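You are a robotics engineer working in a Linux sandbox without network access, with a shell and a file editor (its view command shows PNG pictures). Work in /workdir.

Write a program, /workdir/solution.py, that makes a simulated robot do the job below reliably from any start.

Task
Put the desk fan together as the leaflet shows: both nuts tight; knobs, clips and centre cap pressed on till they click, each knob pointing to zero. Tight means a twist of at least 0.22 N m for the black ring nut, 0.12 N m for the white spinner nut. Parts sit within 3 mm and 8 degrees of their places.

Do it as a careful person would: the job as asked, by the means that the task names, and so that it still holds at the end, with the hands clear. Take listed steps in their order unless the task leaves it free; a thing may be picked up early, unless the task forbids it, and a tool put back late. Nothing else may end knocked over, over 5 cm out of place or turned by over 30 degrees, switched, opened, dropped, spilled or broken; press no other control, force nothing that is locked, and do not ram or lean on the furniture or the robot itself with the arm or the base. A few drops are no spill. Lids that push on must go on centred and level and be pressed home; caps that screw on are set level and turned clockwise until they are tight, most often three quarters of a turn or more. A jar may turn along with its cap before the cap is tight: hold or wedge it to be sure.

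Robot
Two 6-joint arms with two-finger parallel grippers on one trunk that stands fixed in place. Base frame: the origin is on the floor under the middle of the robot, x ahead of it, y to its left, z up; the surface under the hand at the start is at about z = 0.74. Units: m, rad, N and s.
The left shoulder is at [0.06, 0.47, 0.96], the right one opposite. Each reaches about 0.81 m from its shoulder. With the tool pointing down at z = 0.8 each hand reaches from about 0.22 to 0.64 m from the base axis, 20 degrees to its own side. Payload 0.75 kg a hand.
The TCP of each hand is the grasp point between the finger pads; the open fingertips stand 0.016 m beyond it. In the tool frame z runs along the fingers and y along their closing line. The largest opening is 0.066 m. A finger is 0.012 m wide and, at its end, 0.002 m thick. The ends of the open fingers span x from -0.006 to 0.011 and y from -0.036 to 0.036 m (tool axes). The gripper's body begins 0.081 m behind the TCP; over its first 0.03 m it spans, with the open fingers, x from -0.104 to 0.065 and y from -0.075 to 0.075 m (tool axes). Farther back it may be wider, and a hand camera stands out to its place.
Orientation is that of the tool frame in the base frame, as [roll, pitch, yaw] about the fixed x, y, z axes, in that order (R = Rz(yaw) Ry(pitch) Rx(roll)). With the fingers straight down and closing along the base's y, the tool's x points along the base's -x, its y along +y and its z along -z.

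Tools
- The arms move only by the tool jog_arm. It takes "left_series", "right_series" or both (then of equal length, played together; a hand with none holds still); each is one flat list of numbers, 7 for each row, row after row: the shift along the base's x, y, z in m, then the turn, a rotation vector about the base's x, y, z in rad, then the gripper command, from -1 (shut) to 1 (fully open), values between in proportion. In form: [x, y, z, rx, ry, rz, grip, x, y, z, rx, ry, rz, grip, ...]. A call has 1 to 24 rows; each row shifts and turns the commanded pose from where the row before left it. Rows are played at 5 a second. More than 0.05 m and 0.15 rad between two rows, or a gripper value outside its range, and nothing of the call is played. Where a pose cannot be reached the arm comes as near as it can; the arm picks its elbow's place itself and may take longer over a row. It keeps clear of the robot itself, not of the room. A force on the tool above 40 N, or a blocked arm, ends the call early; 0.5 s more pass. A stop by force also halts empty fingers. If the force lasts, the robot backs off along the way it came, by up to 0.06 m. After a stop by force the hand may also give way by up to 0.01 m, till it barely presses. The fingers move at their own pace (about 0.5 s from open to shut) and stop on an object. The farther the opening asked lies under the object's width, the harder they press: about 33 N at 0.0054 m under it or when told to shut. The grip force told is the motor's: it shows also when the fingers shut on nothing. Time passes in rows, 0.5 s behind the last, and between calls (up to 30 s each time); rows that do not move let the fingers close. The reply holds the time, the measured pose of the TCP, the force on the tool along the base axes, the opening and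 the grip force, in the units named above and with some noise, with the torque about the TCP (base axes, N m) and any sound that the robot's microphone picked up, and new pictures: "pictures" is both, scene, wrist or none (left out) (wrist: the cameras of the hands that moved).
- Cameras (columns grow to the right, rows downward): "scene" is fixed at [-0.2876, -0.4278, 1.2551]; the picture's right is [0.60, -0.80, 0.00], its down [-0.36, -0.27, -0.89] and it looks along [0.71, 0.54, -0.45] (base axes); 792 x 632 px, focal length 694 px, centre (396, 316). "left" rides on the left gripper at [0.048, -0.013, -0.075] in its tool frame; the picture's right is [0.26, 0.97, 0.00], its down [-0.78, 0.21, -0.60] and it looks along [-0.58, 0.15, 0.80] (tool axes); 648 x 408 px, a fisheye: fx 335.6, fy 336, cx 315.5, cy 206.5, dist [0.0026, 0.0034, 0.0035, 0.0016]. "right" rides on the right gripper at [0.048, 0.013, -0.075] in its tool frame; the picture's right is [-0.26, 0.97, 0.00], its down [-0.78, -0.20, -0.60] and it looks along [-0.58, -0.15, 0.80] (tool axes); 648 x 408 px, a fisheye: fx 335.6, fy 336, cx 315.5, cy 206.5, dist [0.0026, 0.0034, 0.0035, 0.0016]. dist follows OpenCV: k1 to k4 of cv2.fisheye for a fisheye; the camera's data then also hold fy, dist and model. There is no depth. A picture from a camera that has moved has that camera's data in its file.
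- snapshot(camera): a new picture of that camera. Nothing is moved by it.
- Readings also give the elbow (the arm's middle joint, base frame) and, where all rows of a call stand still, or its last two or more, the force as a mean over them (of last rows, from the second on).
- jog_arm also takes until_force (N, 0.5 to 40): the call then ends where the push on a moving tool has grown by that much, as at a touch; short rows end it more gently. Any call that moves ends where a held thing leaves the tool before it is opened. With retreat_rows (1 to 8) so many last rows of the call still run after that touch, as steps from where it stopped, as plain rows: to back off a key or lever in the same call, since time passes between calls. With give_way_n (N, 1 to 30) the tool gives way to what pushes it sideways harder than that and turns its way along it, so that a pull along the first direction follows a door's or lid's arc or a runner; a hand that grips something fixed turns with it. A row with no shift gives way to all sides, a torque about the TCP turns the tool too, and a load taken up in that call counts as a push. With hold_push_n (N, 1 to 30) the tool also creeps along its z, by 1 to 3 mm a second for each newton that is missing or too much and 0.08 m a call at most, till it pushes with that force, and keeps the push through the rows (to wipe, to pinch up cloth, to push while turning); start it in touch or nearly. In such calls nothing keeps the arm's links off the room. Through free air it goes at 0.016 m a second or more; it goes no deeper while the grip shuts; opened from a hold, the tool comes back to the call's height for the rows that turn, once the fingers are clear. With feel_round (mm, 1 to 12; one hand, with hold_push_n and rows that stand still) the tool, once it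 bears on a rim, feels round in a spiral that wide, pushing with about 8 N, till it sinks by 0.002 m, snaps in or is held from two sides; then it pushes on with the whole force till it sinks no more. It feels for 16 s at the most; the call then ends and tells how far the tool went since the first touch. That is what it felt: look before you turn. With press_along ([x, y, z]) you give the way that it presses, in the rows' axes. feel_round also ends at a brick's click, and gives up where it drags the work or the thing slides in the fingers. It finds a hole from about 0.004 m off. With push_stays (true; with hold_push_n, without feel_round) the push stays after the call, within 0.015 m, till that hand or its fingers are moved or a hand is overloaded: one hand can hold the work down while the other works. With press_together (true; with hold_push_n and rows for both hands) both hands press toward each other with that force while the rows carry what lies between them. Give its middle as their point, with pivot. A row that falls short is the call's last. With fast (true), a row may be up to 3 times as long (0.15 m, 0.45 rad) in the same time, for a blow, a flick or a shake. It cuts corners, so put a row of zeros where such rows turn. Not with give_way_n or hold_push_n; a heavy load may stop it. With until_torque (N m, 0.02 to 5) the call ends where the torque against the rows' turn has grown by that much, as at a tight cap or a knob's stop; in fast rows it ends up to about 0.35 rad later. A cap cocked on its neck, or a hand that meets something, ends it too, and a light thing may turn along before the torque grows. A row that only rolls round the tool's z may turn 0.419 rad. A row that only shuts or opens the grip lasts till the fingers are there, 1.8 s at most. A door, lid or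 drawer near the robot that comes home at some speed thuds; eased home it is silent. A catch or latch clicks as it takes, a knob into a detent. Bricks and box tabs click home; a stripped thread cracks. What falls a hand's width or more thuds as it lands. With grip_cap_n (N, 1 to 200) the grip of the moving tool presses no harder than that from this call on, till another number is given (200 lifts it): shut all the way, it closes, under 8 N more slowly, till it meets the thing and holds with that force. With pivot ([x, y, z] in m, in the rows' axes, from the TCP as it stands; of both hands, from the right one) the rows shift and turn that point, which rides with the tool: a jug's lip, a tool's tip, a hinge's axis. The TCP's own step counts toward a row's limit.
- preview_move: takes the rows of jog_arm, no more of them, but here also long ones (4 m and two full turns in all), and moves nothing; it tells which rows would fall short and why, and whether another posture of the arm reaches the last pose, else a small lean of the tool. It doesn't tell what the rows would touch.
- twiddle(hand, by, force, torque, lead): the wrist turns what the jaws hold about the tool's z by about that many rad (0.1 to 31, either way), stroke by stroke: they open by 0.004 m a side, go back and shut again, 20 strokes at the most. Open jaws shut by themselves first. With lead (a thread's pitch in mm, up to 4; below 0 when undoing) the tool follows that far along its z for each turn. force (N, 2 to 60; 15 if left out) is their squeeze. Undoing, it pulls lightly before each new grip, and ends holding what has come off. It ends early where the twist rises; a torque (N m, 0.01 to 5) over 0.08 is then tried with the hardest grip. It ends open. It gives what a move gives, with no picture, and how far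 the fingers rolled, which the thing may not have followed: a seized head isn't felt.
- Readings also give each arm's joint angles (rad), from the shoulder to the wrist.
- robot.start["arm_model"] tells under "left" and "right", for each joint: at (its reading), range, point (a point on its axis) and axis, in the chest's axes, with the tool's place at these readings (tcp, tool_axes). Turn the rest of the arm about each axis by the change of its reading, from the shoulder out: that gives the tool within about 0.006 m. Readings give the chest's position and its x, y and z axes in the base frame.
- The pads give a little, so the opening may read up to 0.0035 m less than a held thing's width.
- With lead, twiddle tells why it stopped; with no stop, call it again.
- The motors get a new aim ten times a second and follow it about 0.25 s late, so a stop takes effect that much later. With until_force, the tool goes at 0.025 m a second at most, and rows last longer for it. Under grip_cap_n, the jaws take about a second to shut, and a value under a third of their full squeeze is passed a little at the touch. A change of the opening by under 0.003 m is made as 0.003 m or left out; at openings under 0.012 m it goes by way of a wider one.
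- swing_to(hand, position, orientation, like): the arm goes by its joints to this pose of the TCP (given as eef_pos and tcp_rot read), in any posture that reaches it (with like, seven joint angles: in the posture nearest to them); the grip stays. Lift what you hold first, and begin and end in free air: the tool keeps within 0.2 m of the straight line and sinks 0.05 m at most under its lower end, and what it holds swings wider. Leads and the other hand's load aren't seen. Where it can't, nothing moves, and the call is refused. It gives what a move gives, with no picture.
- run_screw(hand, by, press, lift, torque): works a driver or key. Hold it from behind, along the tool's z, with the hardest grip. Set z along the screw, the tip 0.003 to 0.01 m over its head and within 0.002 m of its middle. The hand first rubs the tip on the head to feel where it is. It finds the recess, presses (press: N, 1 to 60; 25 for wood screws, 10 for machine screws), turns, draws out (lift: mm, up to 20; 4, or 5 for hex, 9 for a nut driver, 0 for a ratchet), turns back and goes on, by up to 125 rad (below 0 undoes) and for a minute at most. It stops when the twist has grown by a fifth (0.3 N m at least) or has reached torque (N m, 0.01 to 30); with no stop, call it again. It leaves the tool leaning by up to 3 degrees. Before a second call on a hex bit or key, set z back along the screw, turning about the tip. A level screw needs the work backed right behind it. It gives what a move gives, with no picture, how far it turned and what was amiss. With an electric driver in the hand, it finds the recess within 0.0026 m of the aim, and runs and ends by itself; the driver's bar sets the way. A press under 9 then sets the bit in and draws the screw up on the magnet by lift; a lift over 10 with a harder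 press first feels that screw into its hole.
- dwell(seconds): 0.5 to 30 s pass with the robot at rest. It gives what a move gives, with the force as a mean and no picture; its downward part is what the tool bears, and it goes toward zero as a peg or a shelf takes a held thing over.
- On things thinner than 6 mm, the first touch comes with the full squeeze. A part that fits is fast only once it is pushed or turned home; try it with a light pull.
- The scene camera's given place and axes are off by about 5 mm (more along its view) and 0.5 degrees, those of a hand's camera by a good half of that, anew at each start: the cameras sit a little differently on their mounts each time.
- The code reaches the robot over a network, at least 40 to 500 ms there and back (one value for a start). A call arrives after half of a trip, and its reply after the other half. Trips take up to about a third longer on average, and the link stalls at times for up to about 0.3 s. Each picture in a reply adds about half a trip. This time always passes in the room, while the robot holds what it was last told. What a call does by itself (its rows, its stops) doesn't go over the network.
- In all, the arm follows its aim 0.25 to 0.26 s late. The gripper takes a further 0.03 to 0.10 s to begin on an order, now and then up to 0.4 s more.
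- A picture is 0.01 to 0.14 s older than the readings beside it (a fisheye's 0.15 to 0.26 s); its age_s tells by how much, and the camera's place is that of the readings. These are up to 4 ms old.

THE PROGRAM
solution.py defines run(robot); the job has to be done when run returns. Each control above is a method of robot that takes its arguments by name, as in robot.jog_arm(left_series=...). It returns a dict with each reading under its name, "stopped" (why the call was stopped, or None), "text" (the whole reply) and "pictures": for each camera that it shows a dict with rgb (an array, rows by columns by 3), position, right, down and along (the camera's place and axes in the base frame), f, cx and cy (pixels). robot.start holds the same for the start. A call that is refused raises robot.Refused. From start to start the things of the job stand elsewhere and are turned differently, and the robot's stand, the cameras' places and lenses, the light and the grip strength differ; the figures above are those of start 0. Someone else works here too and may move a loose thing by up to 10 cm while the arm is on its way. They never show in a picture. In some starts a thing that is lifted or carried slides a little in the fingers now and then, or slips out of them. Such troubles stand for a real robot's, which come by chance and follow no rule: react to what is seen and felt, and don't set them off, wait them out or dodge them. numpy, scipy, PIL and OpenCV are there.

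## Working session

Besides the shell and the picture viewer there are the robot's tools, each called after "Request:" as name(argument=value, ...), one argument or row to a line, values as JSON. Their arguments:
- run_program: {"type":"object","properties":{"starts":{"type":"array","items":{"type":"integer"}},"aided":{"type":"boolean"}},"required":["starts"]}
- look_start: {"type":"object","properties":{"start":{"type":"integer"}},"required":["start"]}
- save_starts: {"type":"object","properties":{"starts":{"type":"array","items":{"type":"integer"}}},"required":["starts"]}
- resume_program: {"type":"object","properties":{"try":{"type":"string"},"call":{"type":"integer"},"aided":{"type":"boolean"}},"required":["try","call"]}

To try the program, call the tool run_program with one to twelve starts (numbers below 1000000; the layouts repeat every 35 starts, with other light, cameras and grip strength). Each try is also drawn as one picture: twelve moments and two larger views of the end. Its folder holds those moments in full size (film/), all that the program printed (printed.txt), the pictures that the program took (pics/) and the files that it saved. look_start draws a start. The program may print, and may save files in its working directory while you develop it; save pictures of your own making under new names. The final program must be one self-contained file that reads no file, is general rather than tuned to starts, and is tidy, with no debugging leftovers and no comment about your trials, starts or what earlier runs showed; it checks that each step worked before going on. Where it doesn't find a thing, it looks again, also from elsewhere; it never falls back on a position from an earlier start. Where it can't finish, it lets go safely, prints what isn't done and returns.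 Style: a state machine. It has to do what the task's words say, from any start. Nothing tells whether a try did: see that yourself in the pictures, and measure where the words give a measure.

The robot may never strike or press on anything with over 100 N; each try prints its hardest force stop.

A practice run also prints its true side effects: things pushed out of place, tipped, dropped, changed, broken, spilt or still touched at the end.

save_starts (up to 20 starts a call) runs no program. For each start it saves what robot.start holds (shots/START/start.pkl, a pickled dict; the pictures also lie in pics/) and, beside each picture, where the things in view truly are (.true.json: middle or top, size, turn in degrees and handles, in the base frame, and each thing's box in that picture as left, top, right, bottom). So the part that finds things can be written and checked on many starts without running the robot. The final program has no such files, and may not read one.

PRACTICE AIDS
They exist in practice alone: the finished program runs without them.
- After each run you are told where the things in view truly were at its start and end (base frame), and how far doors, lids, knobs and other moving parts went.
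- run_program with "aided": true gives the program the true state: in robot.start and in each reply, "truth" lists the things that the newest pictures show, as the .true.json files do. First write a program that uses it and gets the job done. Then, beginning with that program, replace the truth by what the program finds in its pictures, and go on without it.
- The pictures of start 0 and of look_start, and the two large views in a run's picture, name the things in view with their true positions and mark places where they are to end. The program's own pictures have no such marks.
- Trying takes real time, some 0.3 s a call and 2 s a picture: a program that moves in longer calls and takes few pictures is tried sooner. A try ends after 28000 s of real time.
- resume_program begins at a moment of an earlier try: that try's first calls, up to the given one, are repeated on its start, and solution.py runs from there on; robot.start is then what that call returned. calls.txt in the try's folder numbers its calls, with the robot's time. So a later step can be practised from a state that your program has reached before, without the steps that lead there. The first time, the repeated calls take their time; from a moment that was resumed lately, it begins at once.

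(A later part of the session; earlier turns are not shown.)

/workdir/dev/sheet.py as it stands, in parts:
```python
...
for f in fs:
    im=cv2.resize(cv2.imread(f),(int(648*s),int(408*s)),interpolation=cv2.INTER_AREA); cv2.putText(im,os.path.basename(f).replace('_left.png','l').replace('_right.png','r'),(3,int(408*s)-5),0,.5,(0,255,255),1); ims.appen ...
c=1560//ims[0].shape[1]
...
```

Request:
run_program(
  starts=[238,239,240,241,242,243,244,245,246,247,248,270],
)

```text
start 238: the program ran to its end; ended at 2100 s after 905 calls; force stops 0; side effects: none; picture: runs/068_start238/film.png
truly, at the start (base frame, m): desk fan stand middle [0.416, -0.005, 0.82], turned -3.0 degrees; small white guard middle [0.553, 0.21, 0.772], turned 82.0 degrees; hub spacer middle [0.448, 0.091, 0.752], turned 77.0 degrees; small orange propeller middle [0.331, 0.3, 0.758], turned -14.0 degrees; small teal guard middle [0.525, -0.202, 0.77], turned -92.0 degrees; black speed knob middle [0.311, -0.005, 0.756], turned -147.0 degrees; red timer knob middle [0.529, -0.338, 0.756], turned -153.0 degrees; black ring nut middle [0.626, 0.049, 0.753], turned -122.0 degrees; white spinner nut middle [0.435, 0.302, 0.755], turned 11.0 degrees; rim clip middle [0.566, 0.08, 0.754], turned 145.0 degrees; rim clip middle [0.279, 0.036, 0.754], turned 177.0 degrees; rim clip middle [0.371, -0.382, 0.754], turned 130.0 degrees; rim clip middle [0.539, -0.032, 0.754], turned -98.0 degrees; centre cap middle [0.343, -0.217, 0.755], turned -133.0 degrees; grey work board middle [0.45, 0.005, 0.744], turned -92.0 degrees
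truly, at the end (base frame, m): desk fan stand middle [0.338, 0.001, 0.82], turned -87.0 degrees; small white guard middle [0.36, 0.002, 0.86], turned 94.0 degrees; hub spacer middle [0.36, 0.003, 0.857], turned 53.0 degrees; small orange propeller middle [0.363, 0.007, 0.872], turned 53.0 degrees; small teal guard middle [0.36, 0.002, 0.894], turned -86.0 degrees; black speed knob middle [0.292, 0.031, 0.777], turned -88.0 degrees; red timer knob middle [0.296, -0.033, 0.777], turned -83.0 degrees; black ring nut middle [0.36, 0.003, 0.846], turned -49.0 degrees; white spinner nut middle [0.36, 0.003, 0.89], turned 99.0 degrees; rim clip middle [0.297, 0.058, 0.883], turned 141.0 degrees; rim clip middle [0.415, 0.065, 0.883], turned 175.0 degrees; rim clip middle [0.423, -0.053, 0.883], turned -141.0 degrees; rim clip middle [0.304, -0.061, 0.883], turned -121.0 degrees; centre cap middle [0.36, 0.002, 0.912], turned -128.0 degrees
Setback in step 'offer': stopped in row 6 (left hand): the held thing left the tool; the commanded pose is now the measured one
Setback in step 'insert': the clip does not go on
Setback in step 'take': the fingers have missed the clip
The fan is put together.

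start 239: the program ran to its end; ended at 1895 s after 822 calls; force stops 0; side effects: none; picture: runs/068_start239/film.png
truly, at the start (base frame, m): desk fan stand middle [0.559, 0.085, 0.82], turned -96.0 degrees; small white guard middle [0.598, 0.408, 0.772], turned 56.0 degrees; hub spacer middle [0.327, 0.402, 0.752], turned 39.0 degrees; small orange propeller middle [0.34, 0.281, 0.758], turned -15.0 degrees; small teal guard middle [0.542, -0.123, 0.77], turned 6.0 degrees; black speed knob middle [0.529, 0.194, 0.756], turned 142.0 degrees; red timer knob middle [0.582, -0.235, 0.756], turned -156.0 degrees; black ring nut middle [0.39, 0.158, 0.753], turned 6.0 degrees; white spinner nut middle [0.423, 0.398, 0.755], turned 1.0 degrees; rim clip middle [0.543, -0.319, 0.754], turned 19.0 degrees; rim clip middle [0.298, -0.099, 0.754], turned 140.0 degrees; rim clip middle [0.504, -0.231, 0.754], turned -20.0 degrees; rim clip middle [0.401, -0.073, 0.754], turned -175.0 degrees; centre cap middle [0.42, -0.142, 0.755], turned -43.0 degrees; grey work board middle [0.452, 0.063, 0.744], turned -89.0 degrees
truly, at the end (base frame, m): desk fan stand middle [0.333, 0.005, 0.82], turned -96.0 degrees; small white guard middle [0.355, 0.003, 0.86], turned -6.0 degrees; hub spacer middle [0.355, 0.003, 0.857], turned -25.0 degrees; small orange propeller middle [0.356, 0.008, 0.872], turned 73.0 degrees; small teal guard middle [0.355, 0.002, 0.894], turned -6.0 degrees; black speed knob middle [0.292, 0.042, 0.777], turned -93.0 degrees; red timer knob middle [0.286, -0.022, 0.777], turned -97.0 degrees; black ring nut middle [0.355, 0.003, 0.846], turned 102.0 degrees; white spinner nut middle [0.355, 0.003, 0.89], turned 105.0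 degrees; rim clip middle [0.289, -0.05, 0.883], turned 43.0 degrees; rim clip middle [0.408, -0.063, 0.883], turned -149.0 degrees; rim clip middle [0.42, 0.055, 0.883], turned -106.0 degrees; rim clip middle [0.302, 0.068, 0.883], turned 144.0 degrees; centre cap middle [0.355, 0.002, 0.912], turned -179.0 degrees; purple plug middle [0.543, 0.541, 0.746], turned 90.0 degrees; red plug middle [0.543, 0.583, 0.746], turned 90.0 degrees
Setback in step 'approach': the clip is not where it was
The fan is put together.

start 240: the program ran to its end; ended at 2153 s after 897 calls; force stops 0; side effects: none; picture: runs/068_start240/film.png
truly, at the start (base frame, m): desk fan stand middle [0.49, 0.027, 0.82], turned 101.0 degrees; small white guard middle [0.54, 0.257, 0.772], turned -91.0 degrees; hub spacer middle [0.595, 0.156, 0.752], turned 19.0 degrees; small orange propeller middle [0.364, 0.294, 0.758], turned -81.0 degrees; small teal guard middle [0.553, -0.244, 0.77], turned 174.0 degrees; black speed knob middle [0.375, 0.026, 0.756], turned -61.0 degrees; red timer knob middle [0.342, -0.248, 0.756], turned 69.0 degrees; black ring nut middle [0.293, 0.449, 0.751], turned 86.0 degrees; white spinner nut middle [0.402, 0.415, 0.755], turned -46.0 degrees; rim clip middle [0.296, -0.176, 0.754], turned -75.0 degrees; rim clip middle [0.653, -0.09, 0.746], turned 150.0 degrees; rim clip middle [0.355, -0.31, 0.754], turned 23.0 degrees; rim clip middle [0.535, -0.116, 0.754], turned 154.0 degrees; centre cap middle [0.319, -0.12, 0.755], turned -7.0 degrees; grey work board middle [0.455, 0.053, 0.744], turned -91.0 degrees
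truly, at the end (base frame, m): desk fan stand middle [0.332, 0.009, 0.82], turned -91.0 degrees; small white guard middle [0.354, 0.009, 0.86], turned -89.0 degrees; hub spacer middle [0.354, 0.009, 0.857], turned -18.0 degrees; small orange propeller middle [0.349, 0.005, 0.872], turned -137.0 degrees; small teal guard middle [0.353, 0.01, 0.894], turned -179.0 degrees; black speed knob middle [0.288, 0.042, 0.777], turned -92.0 degrees; red timer knob middle [0.287, -0.022, 0.777], turned -94.0 degrees; black ring nut middle [0.354, 0.009, 0.846], turned -90.0 degrees; white spinner nut middle [0.354, 0.009, 0.89], turned 75.0 degrees; rim clip middle [0.296, -0.052, 0.883], turned -109.0 degrees; rim clip middle [0.411, 0.07, 0.883], turned 114.0 degrees; rim clip middle [0.414, -0.049, 0.883], turned -150.0 degrees; rim clip middle [0.293, 0.067, 0.883], turned -161.0 degrees; centre cap middle [0.353, 0.01, 0.912], turned -21.0 degrees; purple plug middle [0.543, 0.541, 0.746], turned 90.0 degrees; red plug middle [0.543, 0.583, 0.746], turned 90.0 degrees
The fan is put together.

start 241: the program ran to its end; ended at 2113 s after 833 calls; force stops 0; side effects: none; picture: runs/068_start241/film.png
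truly, at the start (base frame, m): desk fan stand middle [0.535, -0.01, 0.82], turned -7.0 degrees; small white guard middle [0.52, 0.162, 0.772], turned -90.0 degrees; hub spacer middle [0.329, 0.297, 0.752], turned -20.0 degrees; small orange propeller middle [0.348, 0.171, 0.758], turned -90.0 degrees; small teal guard middle [0.558, -0.202, 0.77], turned 84.0 degrees; black speed knob middle [0.433, -0.064, 0.756], turned 176.0 degrees; red timer knob middle [0.296, -0.021, 0.756], turned -173.0 degrees; black ring nut middle [0.561, 0.344, 0.753], turned 128.0 degrees; white spinner nut middle [0.273, 0.075, 0.755], turned 7.0 degrees; rim clip middle [0.37, -0.181, 0.754], turned -27.0 degrees; rim clip middle [0.412, -0.27, 0.754], turned 164.0 degrees; rim clip middle [0.428, -0.423, 0.754], turned -15.0 degrees; rim clip middle [0.418, -0.134, 0.754], turned -10.0 degrees; centre cap middle [0.484, -0.331, 0.755], turned -179.0 degrees; grey work board middle [0.44, -0.043, 0.744], turned -90.0 degrees
truly, at the end (base frame, m): desk fan stand middle [0.339, 0.004, 0.82], turned -85.0 degrees; small white guard middle [0.362, 0.006, 0.86], turned -86.0 degrees; hub spacer middle [0.362, 0.006, 0.857], turned 84.0 degrees; small orange propeller middle [0.356, 0.003, 0.872], turned -156.0 degrees; small teal guard middle [0.362, 0.005, 0.894], turned 94.0 degrees; black speed knob middle [0.293, 0.032, 0.777], turned -85.0 degrees; red timer knob middle [0.298, -0.032, 0.777], turned -85.0 degrees; black ring nut middle [0.361, 0.006, 0.846], turned -24.0 degrees; white spinner nut middle [0.361, 0.006, 0.89], turned 168.0 degrees; rim clip middle [0.307, -0.058, 0.883], turned -3.0 degrees; rim clip middle [0.425, -0.049, 0.883], turned -132.0 degrees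; rim clip middle [0.298, 0.06, 0.883], turned -51.0 degrees; rim clip middle [0.416, 0.07, 0.883], turned -166.0 degrees; centre cap middle [0.362, 0.005, 0.912], turned -103.0 degrees
Setback in step 'survey': the stand is not in sight
Setback in step 'insert': the clip does not go on
The fan is put together.

start 242: the program ran to its end; ended at 1819 s after 713 calls; force stops 0; side effects: none; picture: runs/068_start242/film.png
truly, at the start (base frame, m): desk fan stand middle [0.561, 0.091, 0.82], turned -99.0 degrees; small white guard middle [0.537, 0.26, 0.772], turned -90.0 degrees; hub spacer middle [0.4, 0.462, 0.747], turned -3.0 degrees; small orange propeller middle [0.366, 0.271, 0.758], turned -90.0 degrees; small teal guard middle [0.534, -0.15, 0.77], turned -90.0 degrees; black speed knob middle [0.549, -0.04, 0.756], turned -3.0 degrees; red timer knob middle [0.367, -0.29, 0.756], turned 98.0 degrees; black ring nut middle [0.611, 0.422, 0.753], turned -42.0 degrees; white spinner nut middle [0.486, 0.445, 0.755], turned 169.0 degrees; rim clip middle [0.286, 0.174, 0.754], turned -32.0 degrees; rim clip middle [0.44, 0.123, 0.754], turned 105.0 degrees; rim clip middle [0.586, -0.267, 0.754], turned -138.0 degrees; rim clip middle [0.426, -0.213, 0.754], turned -67.0 degrees; centre cap middle [0.304, -0.301, 0.755], turned 78.0 degrees; grey work board middle [0.456, 0.056, 0.744], turned -90.0 degrees
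truly, at the end (base frame, m): desk fan stand middle [0.341, 0.022, 0.82], turned -97.0 degrees; small white guard middle [0.363, 0.019, 0.86], turned -97.0 degrees; small orange propeller middle [0.363, 0.013, 0.872], turned -90.0 degrees; small teal guard middle [0.363, 0.019, 0.894], turned -97.0 degrees; black speed knob middle [0.301, 0.059, 0.777], turned -98.0 degrees; red timer knob middle [0.294, -0.005, 0.777], turned -97.0 degrees; black ring nut middle [0.363, 0.019, 0.846], turned -8.0 degrees; white spinner nut middle [0.363, 0.019, 0.89], turned -105.0 degrees; rim clip middle [0.43, 0.071, 0.883], turned 100.0 degrees; rim clip middle [0.312, 0.086, 0.883], turned 46.0 degrees; rim clip middle [0.297, -0.032, 0.883], turned -117.0 degrees; rim clip middle [0.415, -0.047, 0.883], turned 16.0 degrees; centre cap middle [0.363, 0.019, 0.912], turned -30.0 degrees; white plug middle [0.543, 0.625, 0.746], turned 90.0 degrees
Setback in step 'approach': the white guard is not where it was
The fan is put together.

start 243: the program ran to its end; ended at 2385 s after 895 calls; force stops 0; side effects: none; picture: runs/068_start243/film.png
truly, at the start (base frame, m): desk fan stand middle [0.54, 0.182, 0.82], turned -90.0 degrees; small white guard middle [0.613, 0.334, 0.772], turned 178.0 degrees; hub spacer middle [0.667, 0.537, 0.752], turned 168.0 degrees; small orange propeller middle [0.37, 0.441, 0.758], turned 48.0 degrees; small teal guard middle [0.586, -0.024, 0.77], turned -90.0 degrees; black speed knob middle [0.497, 0.436, 0.756], turned 175.0 degrees; red timer knob middle [0.349, -0.066, 0.756], turned 56.0 degrees; black ring nut middle [0.607, 0.535, 0.753], turned -92.0 degrees; white spinner nut middle [0.434,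 0.177, 0.755], turned -34.0 degrees; rim clip middle [0.41, -0.178, 0.754], turned -163.0 degrees; rim clip middle [0.396, 0.221, 0.754], turned -75.0 degrees; rim clip middle [0.635, -0.172, 0.754], turned 166.0 degrees; rim clip middle [0.49, 0.09, 0.754], turned 34.0 degrees; centre cap middle [0.325, 0.042, 0.753], turned -110.0 degrees; grey work board middle [0.507, 0.182, 0.744], turned -90.0 degrees
truly, at the end (base frame, m): desk fan stand middle [0.379, 0.048, 0.82], turned -103.0 degrees; small white guard middle [0.4, 0.043, 0.86], turned 166.0 degrees; small orange propeller middle [0.406, 0.046, 0.872], turned 27.0 degrees; small teal guard middle [0.401, 0.043, 0.894], turned -104.0 degrees; black speed knob middle [0.344, 0.09, 0.777], turned -101.0 degrees; red timer knob middle [0.329, 0.028, 0.777], turned -104.0 degrees; black ring nut middle [0.401, 0.043, 0.846], turned -20.0 degrees; white spinner nut middle [0.401, 0.043, 0.89], turned -135.0 degrees; rim clip middle [0.328, 0.0, 0.883], turned -167.0 degrees; rim clip middle [0.357, 0.115, 0.883], turned -122.0 degrees; rim clip middle [0.472, 0.087, 0.883], turned 81.0 degrees; rim clip middle [0.443, -0.029, 0.883], turned 45.0 degrees; centre cap middle [0.401, 0.043, 0.912], turned -176.0 degrees; grey work board middle [0.507, 0.182, 0.744], turned -90.0 degrees
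Setback in step 'put_down': the clip is not where it was
The fan is put together.

start 244: the program ran to its end; ended at 2246 s after 1011 calls; force stops 0; side effects: none; picture: runs/068_start244/film.png
truly, at the start (base frame, m): desk fan stand middle [0.469, 0.157, 0.82], turned -80.0 degrees; small white guard middle [0.544, 0.325, 0.772], turned -90.0 degrees; hub spacer middle [0.602, 0.176, 0.752], turned 151.0 degrees; small orange propeller middle [0.424, 0.5, 0.758], turned 13.0 degrees; small teal guard middle [0.545, -0.085, 0.77], turned -90.0 degrees; black speed knob middle [0.307, 0.139, 0.756], turned 9.0 degrees; red timer knob middle [0.507, -0.194, 0.756], turned -88.0 degrees; black ring nut middle [0.594, 0.453, 0.753], turned -86.0 degrees; white spinner nut middle [0.339, 0.468, 0.755], turned 62.0 degrees; rim clip middle [0.471, 0.019, 0.754], turned -102.0 degrees; rim clip middle [0.341, 0.183, 0.754], turned -99.0 degrees; rim clip middle [0.308, -0.112, 0.754], turned 141.0 degrees; rim clip middle [0.35, -0.114, 0.754], turned -162.0 degrees; centre cap middle [0.368, -0.052, 0.755], turned 43.0 degrees; grey work board middle [0.465, 0.119, 0.744], turned -90.0 degrees; purple plug middle [0.543, 0.591, 0.746], turned 90.0 degrees
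truly, at the end (base frame, m): desk fan stand middle [0.339, -0.008, 0.82], turned -79.0 degrees; small white guard middle [0.36, -0.005, 0.86], turned -167.0 degrees; hub spacer middle [0.36, -0.005, 0.857], turned 127.0 degrees; small orange propeller middle [0.365, -0.008, 0.872], turned -42.0 degrees; small teal guard middle [0.36, -0.004, 0.894], turned -77.0 degrees; black speed knob middle [0.29, 0.015, 0.777], turned -81.0 degrees; red timer knob middle [0.301, -0.048, 0.777], turned -82.0 degrees; black ring nut middle [0.36, -0.004, 0.846], turned 6.0 degrees; white spinner nut middle [0.36, -0.004, 0.89], turned 99.0 degrees; rim clip middle [0.431, -0.05, 0.883], turned 162.0 degrees; rim clip middle [0.29, 0.041, 0.883], turned 61.0 degrees; rim clip middle [0.315, -0.075, 0.883], turned 154.0 degrees; rim clip middle [0.406, 0.066, 0.883], turned 91.0 degrees; centre cap middle [0.36, -0.004, 0.912], turned 5.0 degrees; purple plug middle [0.543, 0.591, 0.746], turned 90.0 degrees; red plug middle [0.543, 0.633, 0.746], turned 90.0 degrees
Setback in step 'insert': the clip does not go on
Setback in step 'insert': the clip does not go on
Setback in step 'seat': the clip does not go down
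Setback in step 'insert': the clip does not go on
Setback in step 'seat': the clip does not go down
The fan is put together.

start 245: the program ran to its end; ended at 1801 s after 752 calls; force stops 0; side effects: none; picture: runs/068_start245/film.png
truly, at the start (base frame, m): desk fan stand middle [0.559, 0.094, 0.82], turned 94.0 degrees; small white guard middle [0.564, 0.269, 0.772], turned -80.0 degrees; hub spacer middle [0.264, 0.308, 0.744], turned -96.0 degrees; small orange propeller middle [0.308, 0.215, 0.758], turned -14.0 degrees; small teal guard middle [0.52, -0.14, 0.77], turned 37.0 degrees; black speed knob middle [0.271, -0.014, 0.754], turned -34.0 degrees; red timer knob middle [0.363, -0.078, 0.756], turned 149.0 degrees; black ring nut middle [0.572, 0.431, 0.753], turned -153.0 degrees; white spinner nut middle [0.384, 0.447, 0.753], turned -122.0 degrees; rim clip middle [0.35, 0.116, 0.754], turned 167.0 degrees; rim clip middle [0.353, -0.12, 0.754], turned -46.0 degrees; rim clip middle [0.315, -0.217, 0.754], turned -144.0 degrees; rim clip middle [0.34, -0.278, 0.754], turned 25.0 degrees; centre cap middle [0.524, -0.286, 0.755], turned 4.0 degrees; grey work board middle [0.452, 0.05, 0.744], turned -90.0 degrees
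truly, at the end (base frame, m): desk fan stand middle [0.333, 0.002, 0.82], turned -90.0 degrees; small white guard middle [0.355, 0.002, 0.86], turned -90.0 degrees; hub spacer middle [0.355, 0.002, 0.857], turned 113.0 degrees; small orange propeller middle [0.36, -0.001, 0.872], turned -40.0 degrees; small teal guard middle [0.354, 0.002, 0.894], turned 0.0 degrees; black speed knob middle [0.289, 0.034, 0.777], turned -92.0 degrees; red timer knob middle [0.289, -0.03, 0.777], turned -92.0 degrees; black ring nut middle [0.355, 0.002, 0.846], turned -66.0 degrees; white spinner nut middle [0.355, 0.002, 0.89], turned 34.0 degrees; rim clip middle [0.295, 0.061, 0.883], turned 174.0 degrees; rim clip middle [0.415, -0.057, 0.883], turned -155.0 degrees; rim clip middle [0.414, 0.061, 0.883], turned 94.0 degrees; rim clip middle [0.296, -0.058, 0.883], turned 26.0 degrees; centre cap middle [0.354, 0.002, 0.912], turned 75.0 degrees; purple plug middle [0.543, 0.541, 0.746], turned 90.0 degrees; red plug middle [0.543, 0.583, 0.746], turned 90.0 degrees
The fan is put together.

start 246: the program ran to its end; ended at 2088 s after 769 calls; force stops 0; side effects: none; picture: runs/068_start246/film.png
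truly, at the start (base frame, m): desk fan stand middle [0.497, -0.028, 0.82], turned 61.0 degrees; small white guard middle [0.522, 0.168, 0.772], turned -90.0 degrees; hub spacer middle [0.441, 0.34, 0.752], turned -15.0 degrees; small orange propeller middle [0.302, 0.303, 0.758], turned -20.0 degrees; small teal guard middle [0.379, -0.248, 0.77], turned -84.0 degrees; black speed knob middle [0.362, 0.074, 0.756], turned -136.0 degrees; red timer knob middle [0.361, -0.408, 0.756], turned 28.0 degrees; black ring nut middle [0.567, 0.351, 0.753], turned -14.0 degrees; white spinner nut middle [0.27, 0.1, 0.755], turned -123.0 degrees; rim clip middle [0.64, -0.081, 0.746], turned 147.0 degrees; rim clip middle [0.309, -0.039, 0.754], turned -32.0 degrees; rim clip middle [0.343, -0.119, 0.754], turned 71.0 degrees; rim clip middle [0.591, -0.177, 0.754], turned 172.0 degrees; centre cap middle [0.569, -0.402, 0.755], turned 7.0 degrees; grey work board middle [0.444, -0.038, 0.744], turned -90.0 degrees
truly, at the end (base frame, m): desk fan stand middle [0.335, 0.004, 0.82], turned -87.0 degrees; small white guard middle [0.356, 0.005, 0.86], turned -87.0 degrees; hub spacer middle [0.357, 0.005, 0.857], turned -70.0 degrees; small orange propeller middle [0.352, 0.002, 0.872], turned -148.0 degrees; small teal guard middle [0.356, 0.005, 0.894], turned -87.0 degrees; black speed knob middle [0.289, 0.034, 0.777], turned -87.0 degrees; red timer knob middle [0.292, -0.03, 0.777], turned -88.0 degrees; black ring nut middle [0.357, 0.005, 0.846], turned 92.0 degrees; white spinner nut middle [0.357, 0.005, 0.89], turned 101.0 degrees; rim clip middle [0.294, 0.061, 0.883], turned -158.0 degrees; rim clip middle [0.413, 0.067, 0.883], turned -15.0 degrees; rim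 clip middle [0.419, -0.052, 0.883], turned 113.0 degrees; rim clip middle [0.3, -0.058, 0.883], turned -163.0 degrees; centre cap middle [0.356, 0.005, 0.912], turned -11.0 degrees; purple plug middle [0.543, 0.441, 0.746], turned 90.0 degrees; red plug middle [0.543, 0.483, 0.746], turned 90.0 degrees
Setback in step 'approach': the speed knob is not where it was
The fan is put together.

start 247: the program ran to its end; ended at 2071 s after 912 calls; force stops 0; side effects: none; picture: runs/068_start247/film.png
truly, at the start (base frame, m): desk fan stand middle [0.485, -0.15, 0.82], turned -90.0 degrees; small white guard middle [0.547, 0.026, 0.772], turned 72.0 degrees; hub spacer middle [0.278, 0.049, 0.752], turned 96.0 degrees; small orange propeller middle [0.62, 0.248, 0.757], turned 106.0 degrees; small teal guard middle [0.56, -0.32, 0.77], turned 88.0 degrees; black speed knob middle [0.305, -0.277, 0.756], turned 155.0 degrees; red timer knob middle [0.379, 0.038, 0.756], turned -97.0 degrees; black ring nut middle [0.31, 0.199, 0.753], turned -67.0 degrees; white spinner nut middle [0.436, 0.176, 0.755], turned 178.0 degrees; rim clip middle [0.279, -0.015, 0.754], turned -60.0 degrees; rim clip middle [0.312, -0.55, 0.746], turned 7.0 degrees; rim clip middle [0.459, -0.295, 0.754], turned -133.0 degrees; rim clip middle [0.292, -0.17, 0.754], turned -173.0 degrees; centre cap middle [0.288, -0.367, 0.755], turned -128.0 degrees; grey work board middle [0.452, -0.15, 0.744], turned -90.0 degrees
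truly, at the end (base frame, m): desk fan stand middle [0.333, 0.004, 0.82], turned -95.0 degrees; small white guard middle [0.355, 0.002, 0.86], turned -4.0 degrees; hub spacer middle [0.355, 0.003, 0.857], turned -112.0 degrees; small orange propeller middle [0.355, 0.008, 0.872], turned 95.0 degrees; small teal guard middle [0.354, 0.002, 0.894], turned 86.0 degrees; black speed knob middle [0.292, 0.04, 0.777], turned -96.0 degrees; red timer knob middle [0.287, -0.024, 0.777], turned -91.0 degrees; black ring nut middle [0.355, 0.003, 0.846], turned 85.0 degrees; white spinner nut middle [0.355, 0.003, 0.89], turned -59.0 degrees; rim clip middle [0.419, 0.057, 0.883], turned -62.0 degrees; rim clip middle [0.3, 0.066, 0.883], turned 20.0 degrees; rim clip middle [0.292, -0.052, 0.883], turned -119.0 degrees; rim clip middle [0.41, -0.061, 0.883], turned -148.0 degrees; centre cap middle [0.354, 0.002, 0.912], turned 95.0 degrees; red plug middle [0.543, 0.383, 0.746], turned 90.0 degrees; purple plug middle [0.543, 0.341, 0.746], turned 90.0 degrees
Setback in step 'insert': the clip does not go on
Setback in step 'insert': the clip does not go on
The fan is put together.

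start 248: the program ran to its end; ended at 2068 s after 852 calls; force stops 0; side effects: none; picture: runs/068_start248/film.png
truly, at the start (base frame, m): desk fan stand middle [0.483, -0.045, 0.82], turned -89.0 degrees; small white guard middle [0.528, 0.179, 0.772], turned -95.0 degrees; hub spacer middle [0.57, 0.073, 0.752], turned 139.0 degrees; small orange propeller middle [0.341, 0.325, 0.758], turned 91.0 degrees; small teal guard middle [0.512, -0.241, 0.77], turned 71.0 degrees; black speed knob middle [0.332, -0.126, 0.756], turned -89.0 degrees; red timer knob middle [0.606, -0.097, 0.756], turned 147.0 degrees; black ring nut middle [0.557, 0.351, 0.752], turned 141.0 degrees; white spinner nut middle [0.337, 0.062, 0.755], turned -9.0 degrees; rim clip middle [0.484, -0.445, 0.746], turned -95.0 degrees; rim clip middle [0.378, -0.097, 0.754], turned -82.0 degrees; rim clip middle [0.348, -0.401, 0.754], turned -53.0 degrees; rim clip middle [0.388, -0.251, 0.754], turned 28.0 degrees; centre cap middle [0.533, -0.39, 0.755], turned -10.0 degrees; grey work board middle [0.45, -0.046, 0.744], turned -89.0 degrees
truly, at the end (base frame, m): desk fan stand middle [0.333, 0.002, 0.82], turned -94.0 degrees; small white guard middle [0.354, 0.001, 0.86], turned -93.0 degrees; hub spacer middle [0.355, 0.001, 0.857], turned 104.0 degrees; small orange propeller middle [0.351, -0.003, 0.872], turned -134.0 degrees; small teal guard middle [0.354, 0.001, 0.894], turned 87.0 degrees; black speed knob middle [0.291, 0.037, 0.777], turned -92.0 degrees; red timer knob middle [0.287, -0.027, 0.777], turned -94.0 degrees; black ring nut middle [0.355, 0.001, 0.846], turned -74.0 degrees; white spinner nut middle [0.355, 0.001, 0.89],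 turned 12.0 degrees; rim clip middle [0.299, 0.064, 0.883], turned -97.0 degrees; rim clip middle [0.417, 0.057, 0.883], turned 154.0 degrees; rim clip middle [0.41, -0.062, 0.883], turned 63.0 degrees; rim clip middle [0.292, -0.055, 0.883], turned 45.0 degrees; centre cap middle [0.354, 0.001, 0.912], turned -13.0 degrees; purple plug middle [0.543, 0.441, 0.746], turned 90.0 degrees; red plug middle [0.543, 0.483, 0.746], turned 90.0 degrees
Setback in step 'insert': the propeller does not show between the fingers
Setback in step 'lift': stopped in row 5 (left hand): the held thing left the tool; the commanded pose is now the measured one
The fan is put together.

start 270: the program ran to its end; ended at 2613 s after 1054 calls; force stops 0; side effects: none; picture: runs/068_start270/film.png
truly, at the start (base frame, m): desk fan stand middle [0.561, 0.038, 0.82], turned 166.0 degrees; small white guard middle [0.555, 0.23, 0.772], turned 76.0 degrees; hub spacer middle [0.62, 0.379, 0.752], turned 127.0 degrees; small orange propeller middle [0.364, 0.261, 0.758], turned -90.0 degrees; small teal guard middle [0.567, -0.207, 0.77], turned -92.0 degrees; black speed knob middle [0.524, 0.435, 0.756], turned 23.0 degrees; red timer knob middle [0.437, -0.207, 0.756], turned -69.0 degrees; black ring nut middle [0.594, 0.449, 0.751], turned 156.0 degrees; white spinner nut middle [0.344, 0.357, 0.755], turned -14.0 degrees; rim clip middle [0.357, -0.102, 0.754], turned -30.0 degrees; rim clip middle [0.289, -0.254, 0.754], turned -113.0 degrees; rim clip middle [0.268, -0.071, 0.746], turned -89.0 degrees; rim clip middle [0.397, -0.011, 0.754], turned -84.0 degrees; centre cap middle [0.278, -0.128, 0.754], turned -123.0 degrees; grey work board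 middle [0.457, 0.047, 0.744], turned -90.0 degrees
truly, at the end (base frame, m): desk fan stand middle [0.335, 0.006, 0.82], turned -88.0 degrees; small white guard middle [0.356, 0.006, 0.86], turned 92.0 degrees; small orange propeller middle [0.362, 0.009, 0.872], turned 28.0 degrees; small teal guard middle [0.357, 0.005, 0.894], turned -88.0 degrees; black speed knob middle [0.29, 0.036, 0.777], turned -87.0 degrees; red timer knob middle [0.292, -0.028, 0.777], turned -89.0 degrees; black ring nut middle [0.357, 0.006, 0.846], turned -42.0 degrees; white spinner nut middle [0.357, 0.006, 0.89], turned 103.0 degrees; rim clip middle [0.418, -0.051, 0.883], turned 154.0 degrees; rim clip middle [0.299, -0.055, 0.883], turned -104.0 degrees; rim clip middle [0.414, 0.067, 0.883], turned 85.0 degrees; rim clip middle [0.295, 0.064, 0.883], turned -124.0 degrees; centre cap middle [0.357, 0.005, 0.912], turned -66.0 degrees; purple plug middle [0.543, 0.541, 0.746], turned 90.0 degrees; red plug middle [0.543, 0.583, 0.746], turned 90.0 degrees; white plug middle [0.543, 0.625, 0.746], turned 90.0 degrees
Setback in step 'approach': the white guard is not where it was
Setback in step 'press': the hand slides off the clip's seat
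Setback in step 'insert': the clip does not go on
Setback in step 'insert': the clip does not go on
The fan is put together.
```

```bash
cd /workdir; cmp solution.py runs/068_start270/solution.py && cmp solution.py dev/final_068.py && echo "solution.py is the file that ran"; grep -n -E "^(import|from) " solution.py; grep -n -i -E "debug|truth|pickle|imwrite|imread|/workdir|self\.note|self\.seen|[^.a-z_]open\(" solution.py; for s in 238 243 248; do echo "== $s"; cat runs/068_start$s/printed.txt; ls runs/068_start$s/pics | grep png | sed 's/_left.png/l/;s/_right.png/r/' | sort -n | tr '\n' ' '; echo; done; ls runs/068_start242/film
python - <<'E'
import cv2,numpy as np
ims=[]
for s in (242,243,270):
    im=cv2.imread(f'/workdir/runs/068_start{s}/film.png')[600:,60:580].copy(); cv2.putText(im,str(s),(12,30),0,1,(0,255,255),2); ims.append(im)
cv2.imwrite('/workdir/view/c.jpg',np.hstack(ims))
E
```

```text
solution.py is the file that ran
8:import copy
9:import math
11:import cv2
12:import numpy as np
13:from scipy.optimize import least_squares
14:from scipy.spatial import ConvexHull
15:from scipy.spatial.transform import Rotation
1931:    def open(self, opening):
== 238
Setback in step 'offer': stopped in row 6 (left hand): the held thing left the tool; the commanded pose is now the measured one
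Setback in step 'insert': the clip does not go on
Setback in step 'take': the fingers have missed the clip
The fan is put together.
000_scene.png 000l 000r 004l 005l 006l 008l 009l 010l 013r 014r 016r 017r 018r 020r 021r 023r 024r 026r 027r 032l 033l 035l 036l 038l 039l 041l 042l 044l 058l 066l 067l 068l 073l 080l 081l 083l 100l 103r 104r 128r 130l 131l 132l 134l 135l 136l 138r 140r 141r 142r 143r 144r 146r 147r 149r 150r 151r 152r 153r 158l 159l 160l 161l 163l 164l 165l 166l 168l 175l 176l 178l 182l 190l 192r 194r 200r 201r 203r 206r 216r 218l 219l 221l 227l 228l 231l 232l 233l 235l 236l 237l 238l 240r 241r 242r 243r 245r 246r 247r 248r 249r 251r 252r 253r 254r 258l 259l 260l 262l 263l 264l 265l 266l 268l 269l 277l 278l 282l 292l 296l 297l 298l 315l 322l 323l 324l 337l 339l 342l 345l 352l 360l 368l 382l 394l 410l 424l 440l 461l 463l 465l 475l 476l 479l 484l 488l 489l 490l 491l 504l 505l 508l 517l 518l 522l 526l 527l 529l 532l 536l 537l 538l 545l 547l 549l 556l 562l 572l 584l 597l 609l 624l 638l 659l 679l 681r 682r 683r 688r 689r 695r 705r 709r 710r 711r 721r 722r 724r 727r 728r 731r 735r 736r 739r 746r 748l 749l 759l 760l 763l 767l 775l 777r 778r 786r 788r 790r 794r 802r 804l 805l 819l 820l 823l 827l 832l 834r 837r 838r 845r 846r 847r 848r 856r 863r 864r 865r 870r 876r 879r 880r 888r 895r 896r 897r 902r 904r 906r 910r 916r 918r 919r 920r 935r 936r 938r 948r 949r 952r 960r 966r 
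== 243
Setback in step 'put_down': the clip is not where it was
The fan is put together.
000_scene.png 000l 000r 004l 005l 006l 008l 009l 011l 014r 015r 016r 018r 019r 021r 022r 026l 028l 029l 031l 032l 034l 035l 040r 042r 043r 051r 058r 061l 062l 072l 080l 082l 083l 089l 096l 098r 100r 109r 118r 120l 122l 149l 150l 151l 179l 180l 181l 197l 199l 200l 201l 202l 203l 204l 207r 208r 209r 210r 211r 212r 214r 215r 216r 217r 219r 222l 223l 224l 225l 226l 228l 229l 230l 232l 237l 238l 241l 245l 254l 261l 271l 279l 282r 283r 295r 297r 299r 303r 304r 307r 319r 328r 330l 331l 332l 337l 338l 344l 352l 353l 355l 359l 362l 365l 366l 373l 375l 378l 381l 389l 398l 413l 422l 434l 443l 456l 468l 491l 493l 494l 499l 501l 504l 507l 511l 512l 513l 514l 524l 526l 529l 535l 539l 540l 541l 546l 548l 550l 559l 565l 573l 583l 592l 605l 618l 630l 651l 673l 676r 677r 678r 688r 689r 693r 702r 703r 706r 711r 715r 716r 717r 718r 728r 729r 731r 738r 746r 748l 749l 754l 755l 758l 761l 767l 769r 770r 775r 777r 780r 787r 798r 813r 814r 815r 821r 829r 832r 835l 836l 837l 838l 839l 840l 842r 843r 844r 845r 846r 847r 848r 849r 850r 853l 854l 855l 857l 859r 860r 870r 876r 879l 880l 895l 902l 903l 904l 909l 911l 913l 921l 930l 933r 936r 937r 941r 942r 944r 947r 948r 950r 954r 960r 
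== 248
Setback in step 'insert': the propeller does not show between the fingers
Setback in step 'lift': stopped in row 5 (left hand): the held thing left the tool; the commanded pose is now the measured one
The fan is put together.
000_scene.png 000l 000r 003l 005l 006l 007l 009l 010l 013r 014r 015r 017r 018r 019r 021r 023r 024r 026r 027r 030l 032l 033l 035l 036l 038l 054l 061l 064r 065r 072r 079r 081r 082r 102r 105l 106l 107l 109l 110l 111l 114r 115r 116r 117r 118r 120r 121r 123r 124r 125r 126r 127r 129r 133l 134l 136l 137l 138l 139l 140l 143r 144r 150r 153r 156r 159r 165r 168r 169r 182r 188r 190r 191r 197r 199r 202r 205r 215r 217l 218l 220l 228l 229l 234l 239l 240l 243l 249l 250l 253l 259l 260l 263l 268l 269l 271l 277l 278l 280l 292l 296l 297l 298l 304l 312l 314l 315l 321l 323l 327l 330l 338l 345l 356l 367l 379l 389l 398l 411l 423l 425l 426l 433l 434l 437l 440l 444l 445l 446l 447l 456l 457l 461l 470l 471l 478l 481l 493l 494l 495l 497l 504l 507l 508l 509l 510l 511l 512l 513l 515r 516r 517r 518r 520r 521r 522r 523r 524r 525r 529l 530l 531l 532l 535l 537l 539l 540l 541l 542l 551l 554l 556l 565l 569l 570l 571l 576l 582l 583l 584l 592l 593l 595l 603l 609l 617l 627l 638l 647l 658l 670l 690l 708l 710r 711r 712r 721r 722r 726r 733r 734r 736r 741r 746r 747r 748r 756r 757r 759r 768r 775r 776r 777r 782r 784r 788r 791r 792r 795r 801r 807r 809r 810r 818r 820r 822r 828r 836r 839r 840r 846r 852r 855l 868l 869l 871l 875l 881l 884r 886r 887r 896r 898r 901r 905r 911r 
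00_0s.png
01_33s.png
02_134s.png
03_194s.png
04_272s.png
05_408s.png
06_637s.png
07_901s.png
08_1112s.png
09_1303s.png
10_1606s.png
11_1819s.png
```

View /workdir/view/c.jpg

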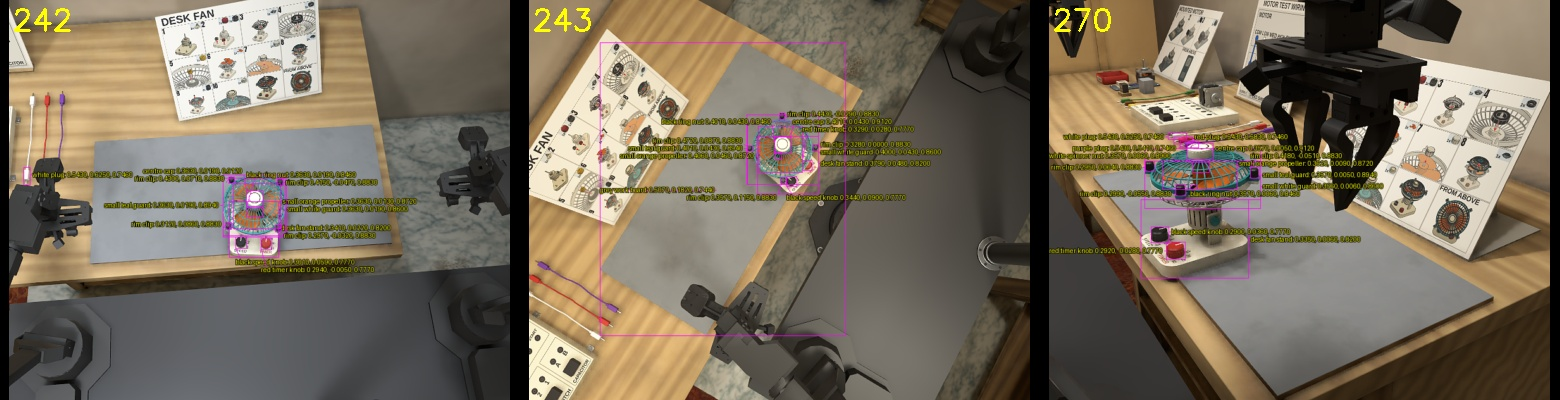

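```bash
cd /workdir; python - <<'E'
import cv2,numpy as np
rows=[(238,'219l 221l 227l 228l 265l 266l'),(238,'845r 846r 847r 848r 856r 863r'),(238,'864r 865r 870r 876r 879r 880r'),(243,'814r 815r 821r 829r 859r 860r'),(248,'471l 478l 493l 497l 504l 541l')]
out=[]
for s,names in rows:
    ims=[]
    for n in names.split():
        im=cv2.resize(cv2.imread(f"runs/068_start{s}/pics/{n[:-1]}_{dict(r='right',l='left')[n[-1]]}.png")[:260,160:500],(255,195),interpolation=cv2.INTER_AREA)
        cv2.putText(im,f'{s} {n}',(4,188),0,.55,(0,255,255),1); ims.append(im)
    out.append(np.hstack(ims))
cv2.imwrite('view/c.jpg',np.vstack(out))
E
grep -l -E "clip does not go|slides off the clip" runs/068_start*/printed.txt
```

```text
runs/068_start238/printed.txt
runs/068_start241/printed.txt
runs/068_start244/printed.txt
runs/068_start247/printed.txt
runs/068_start270/printed.txt
```

View /workdir/view/c.jpg

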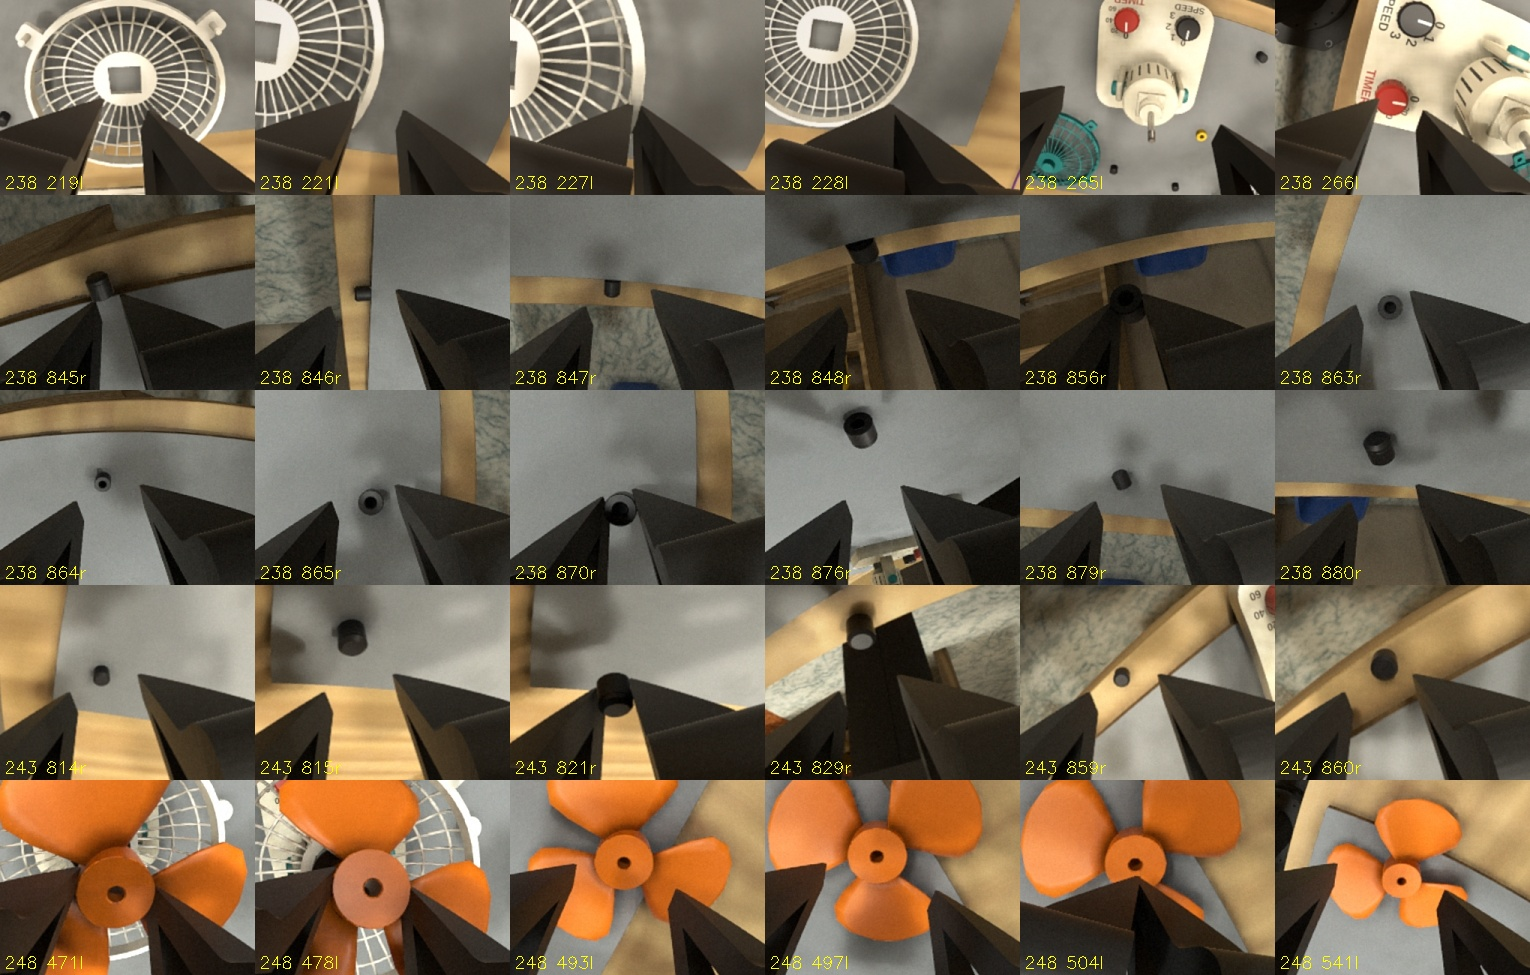

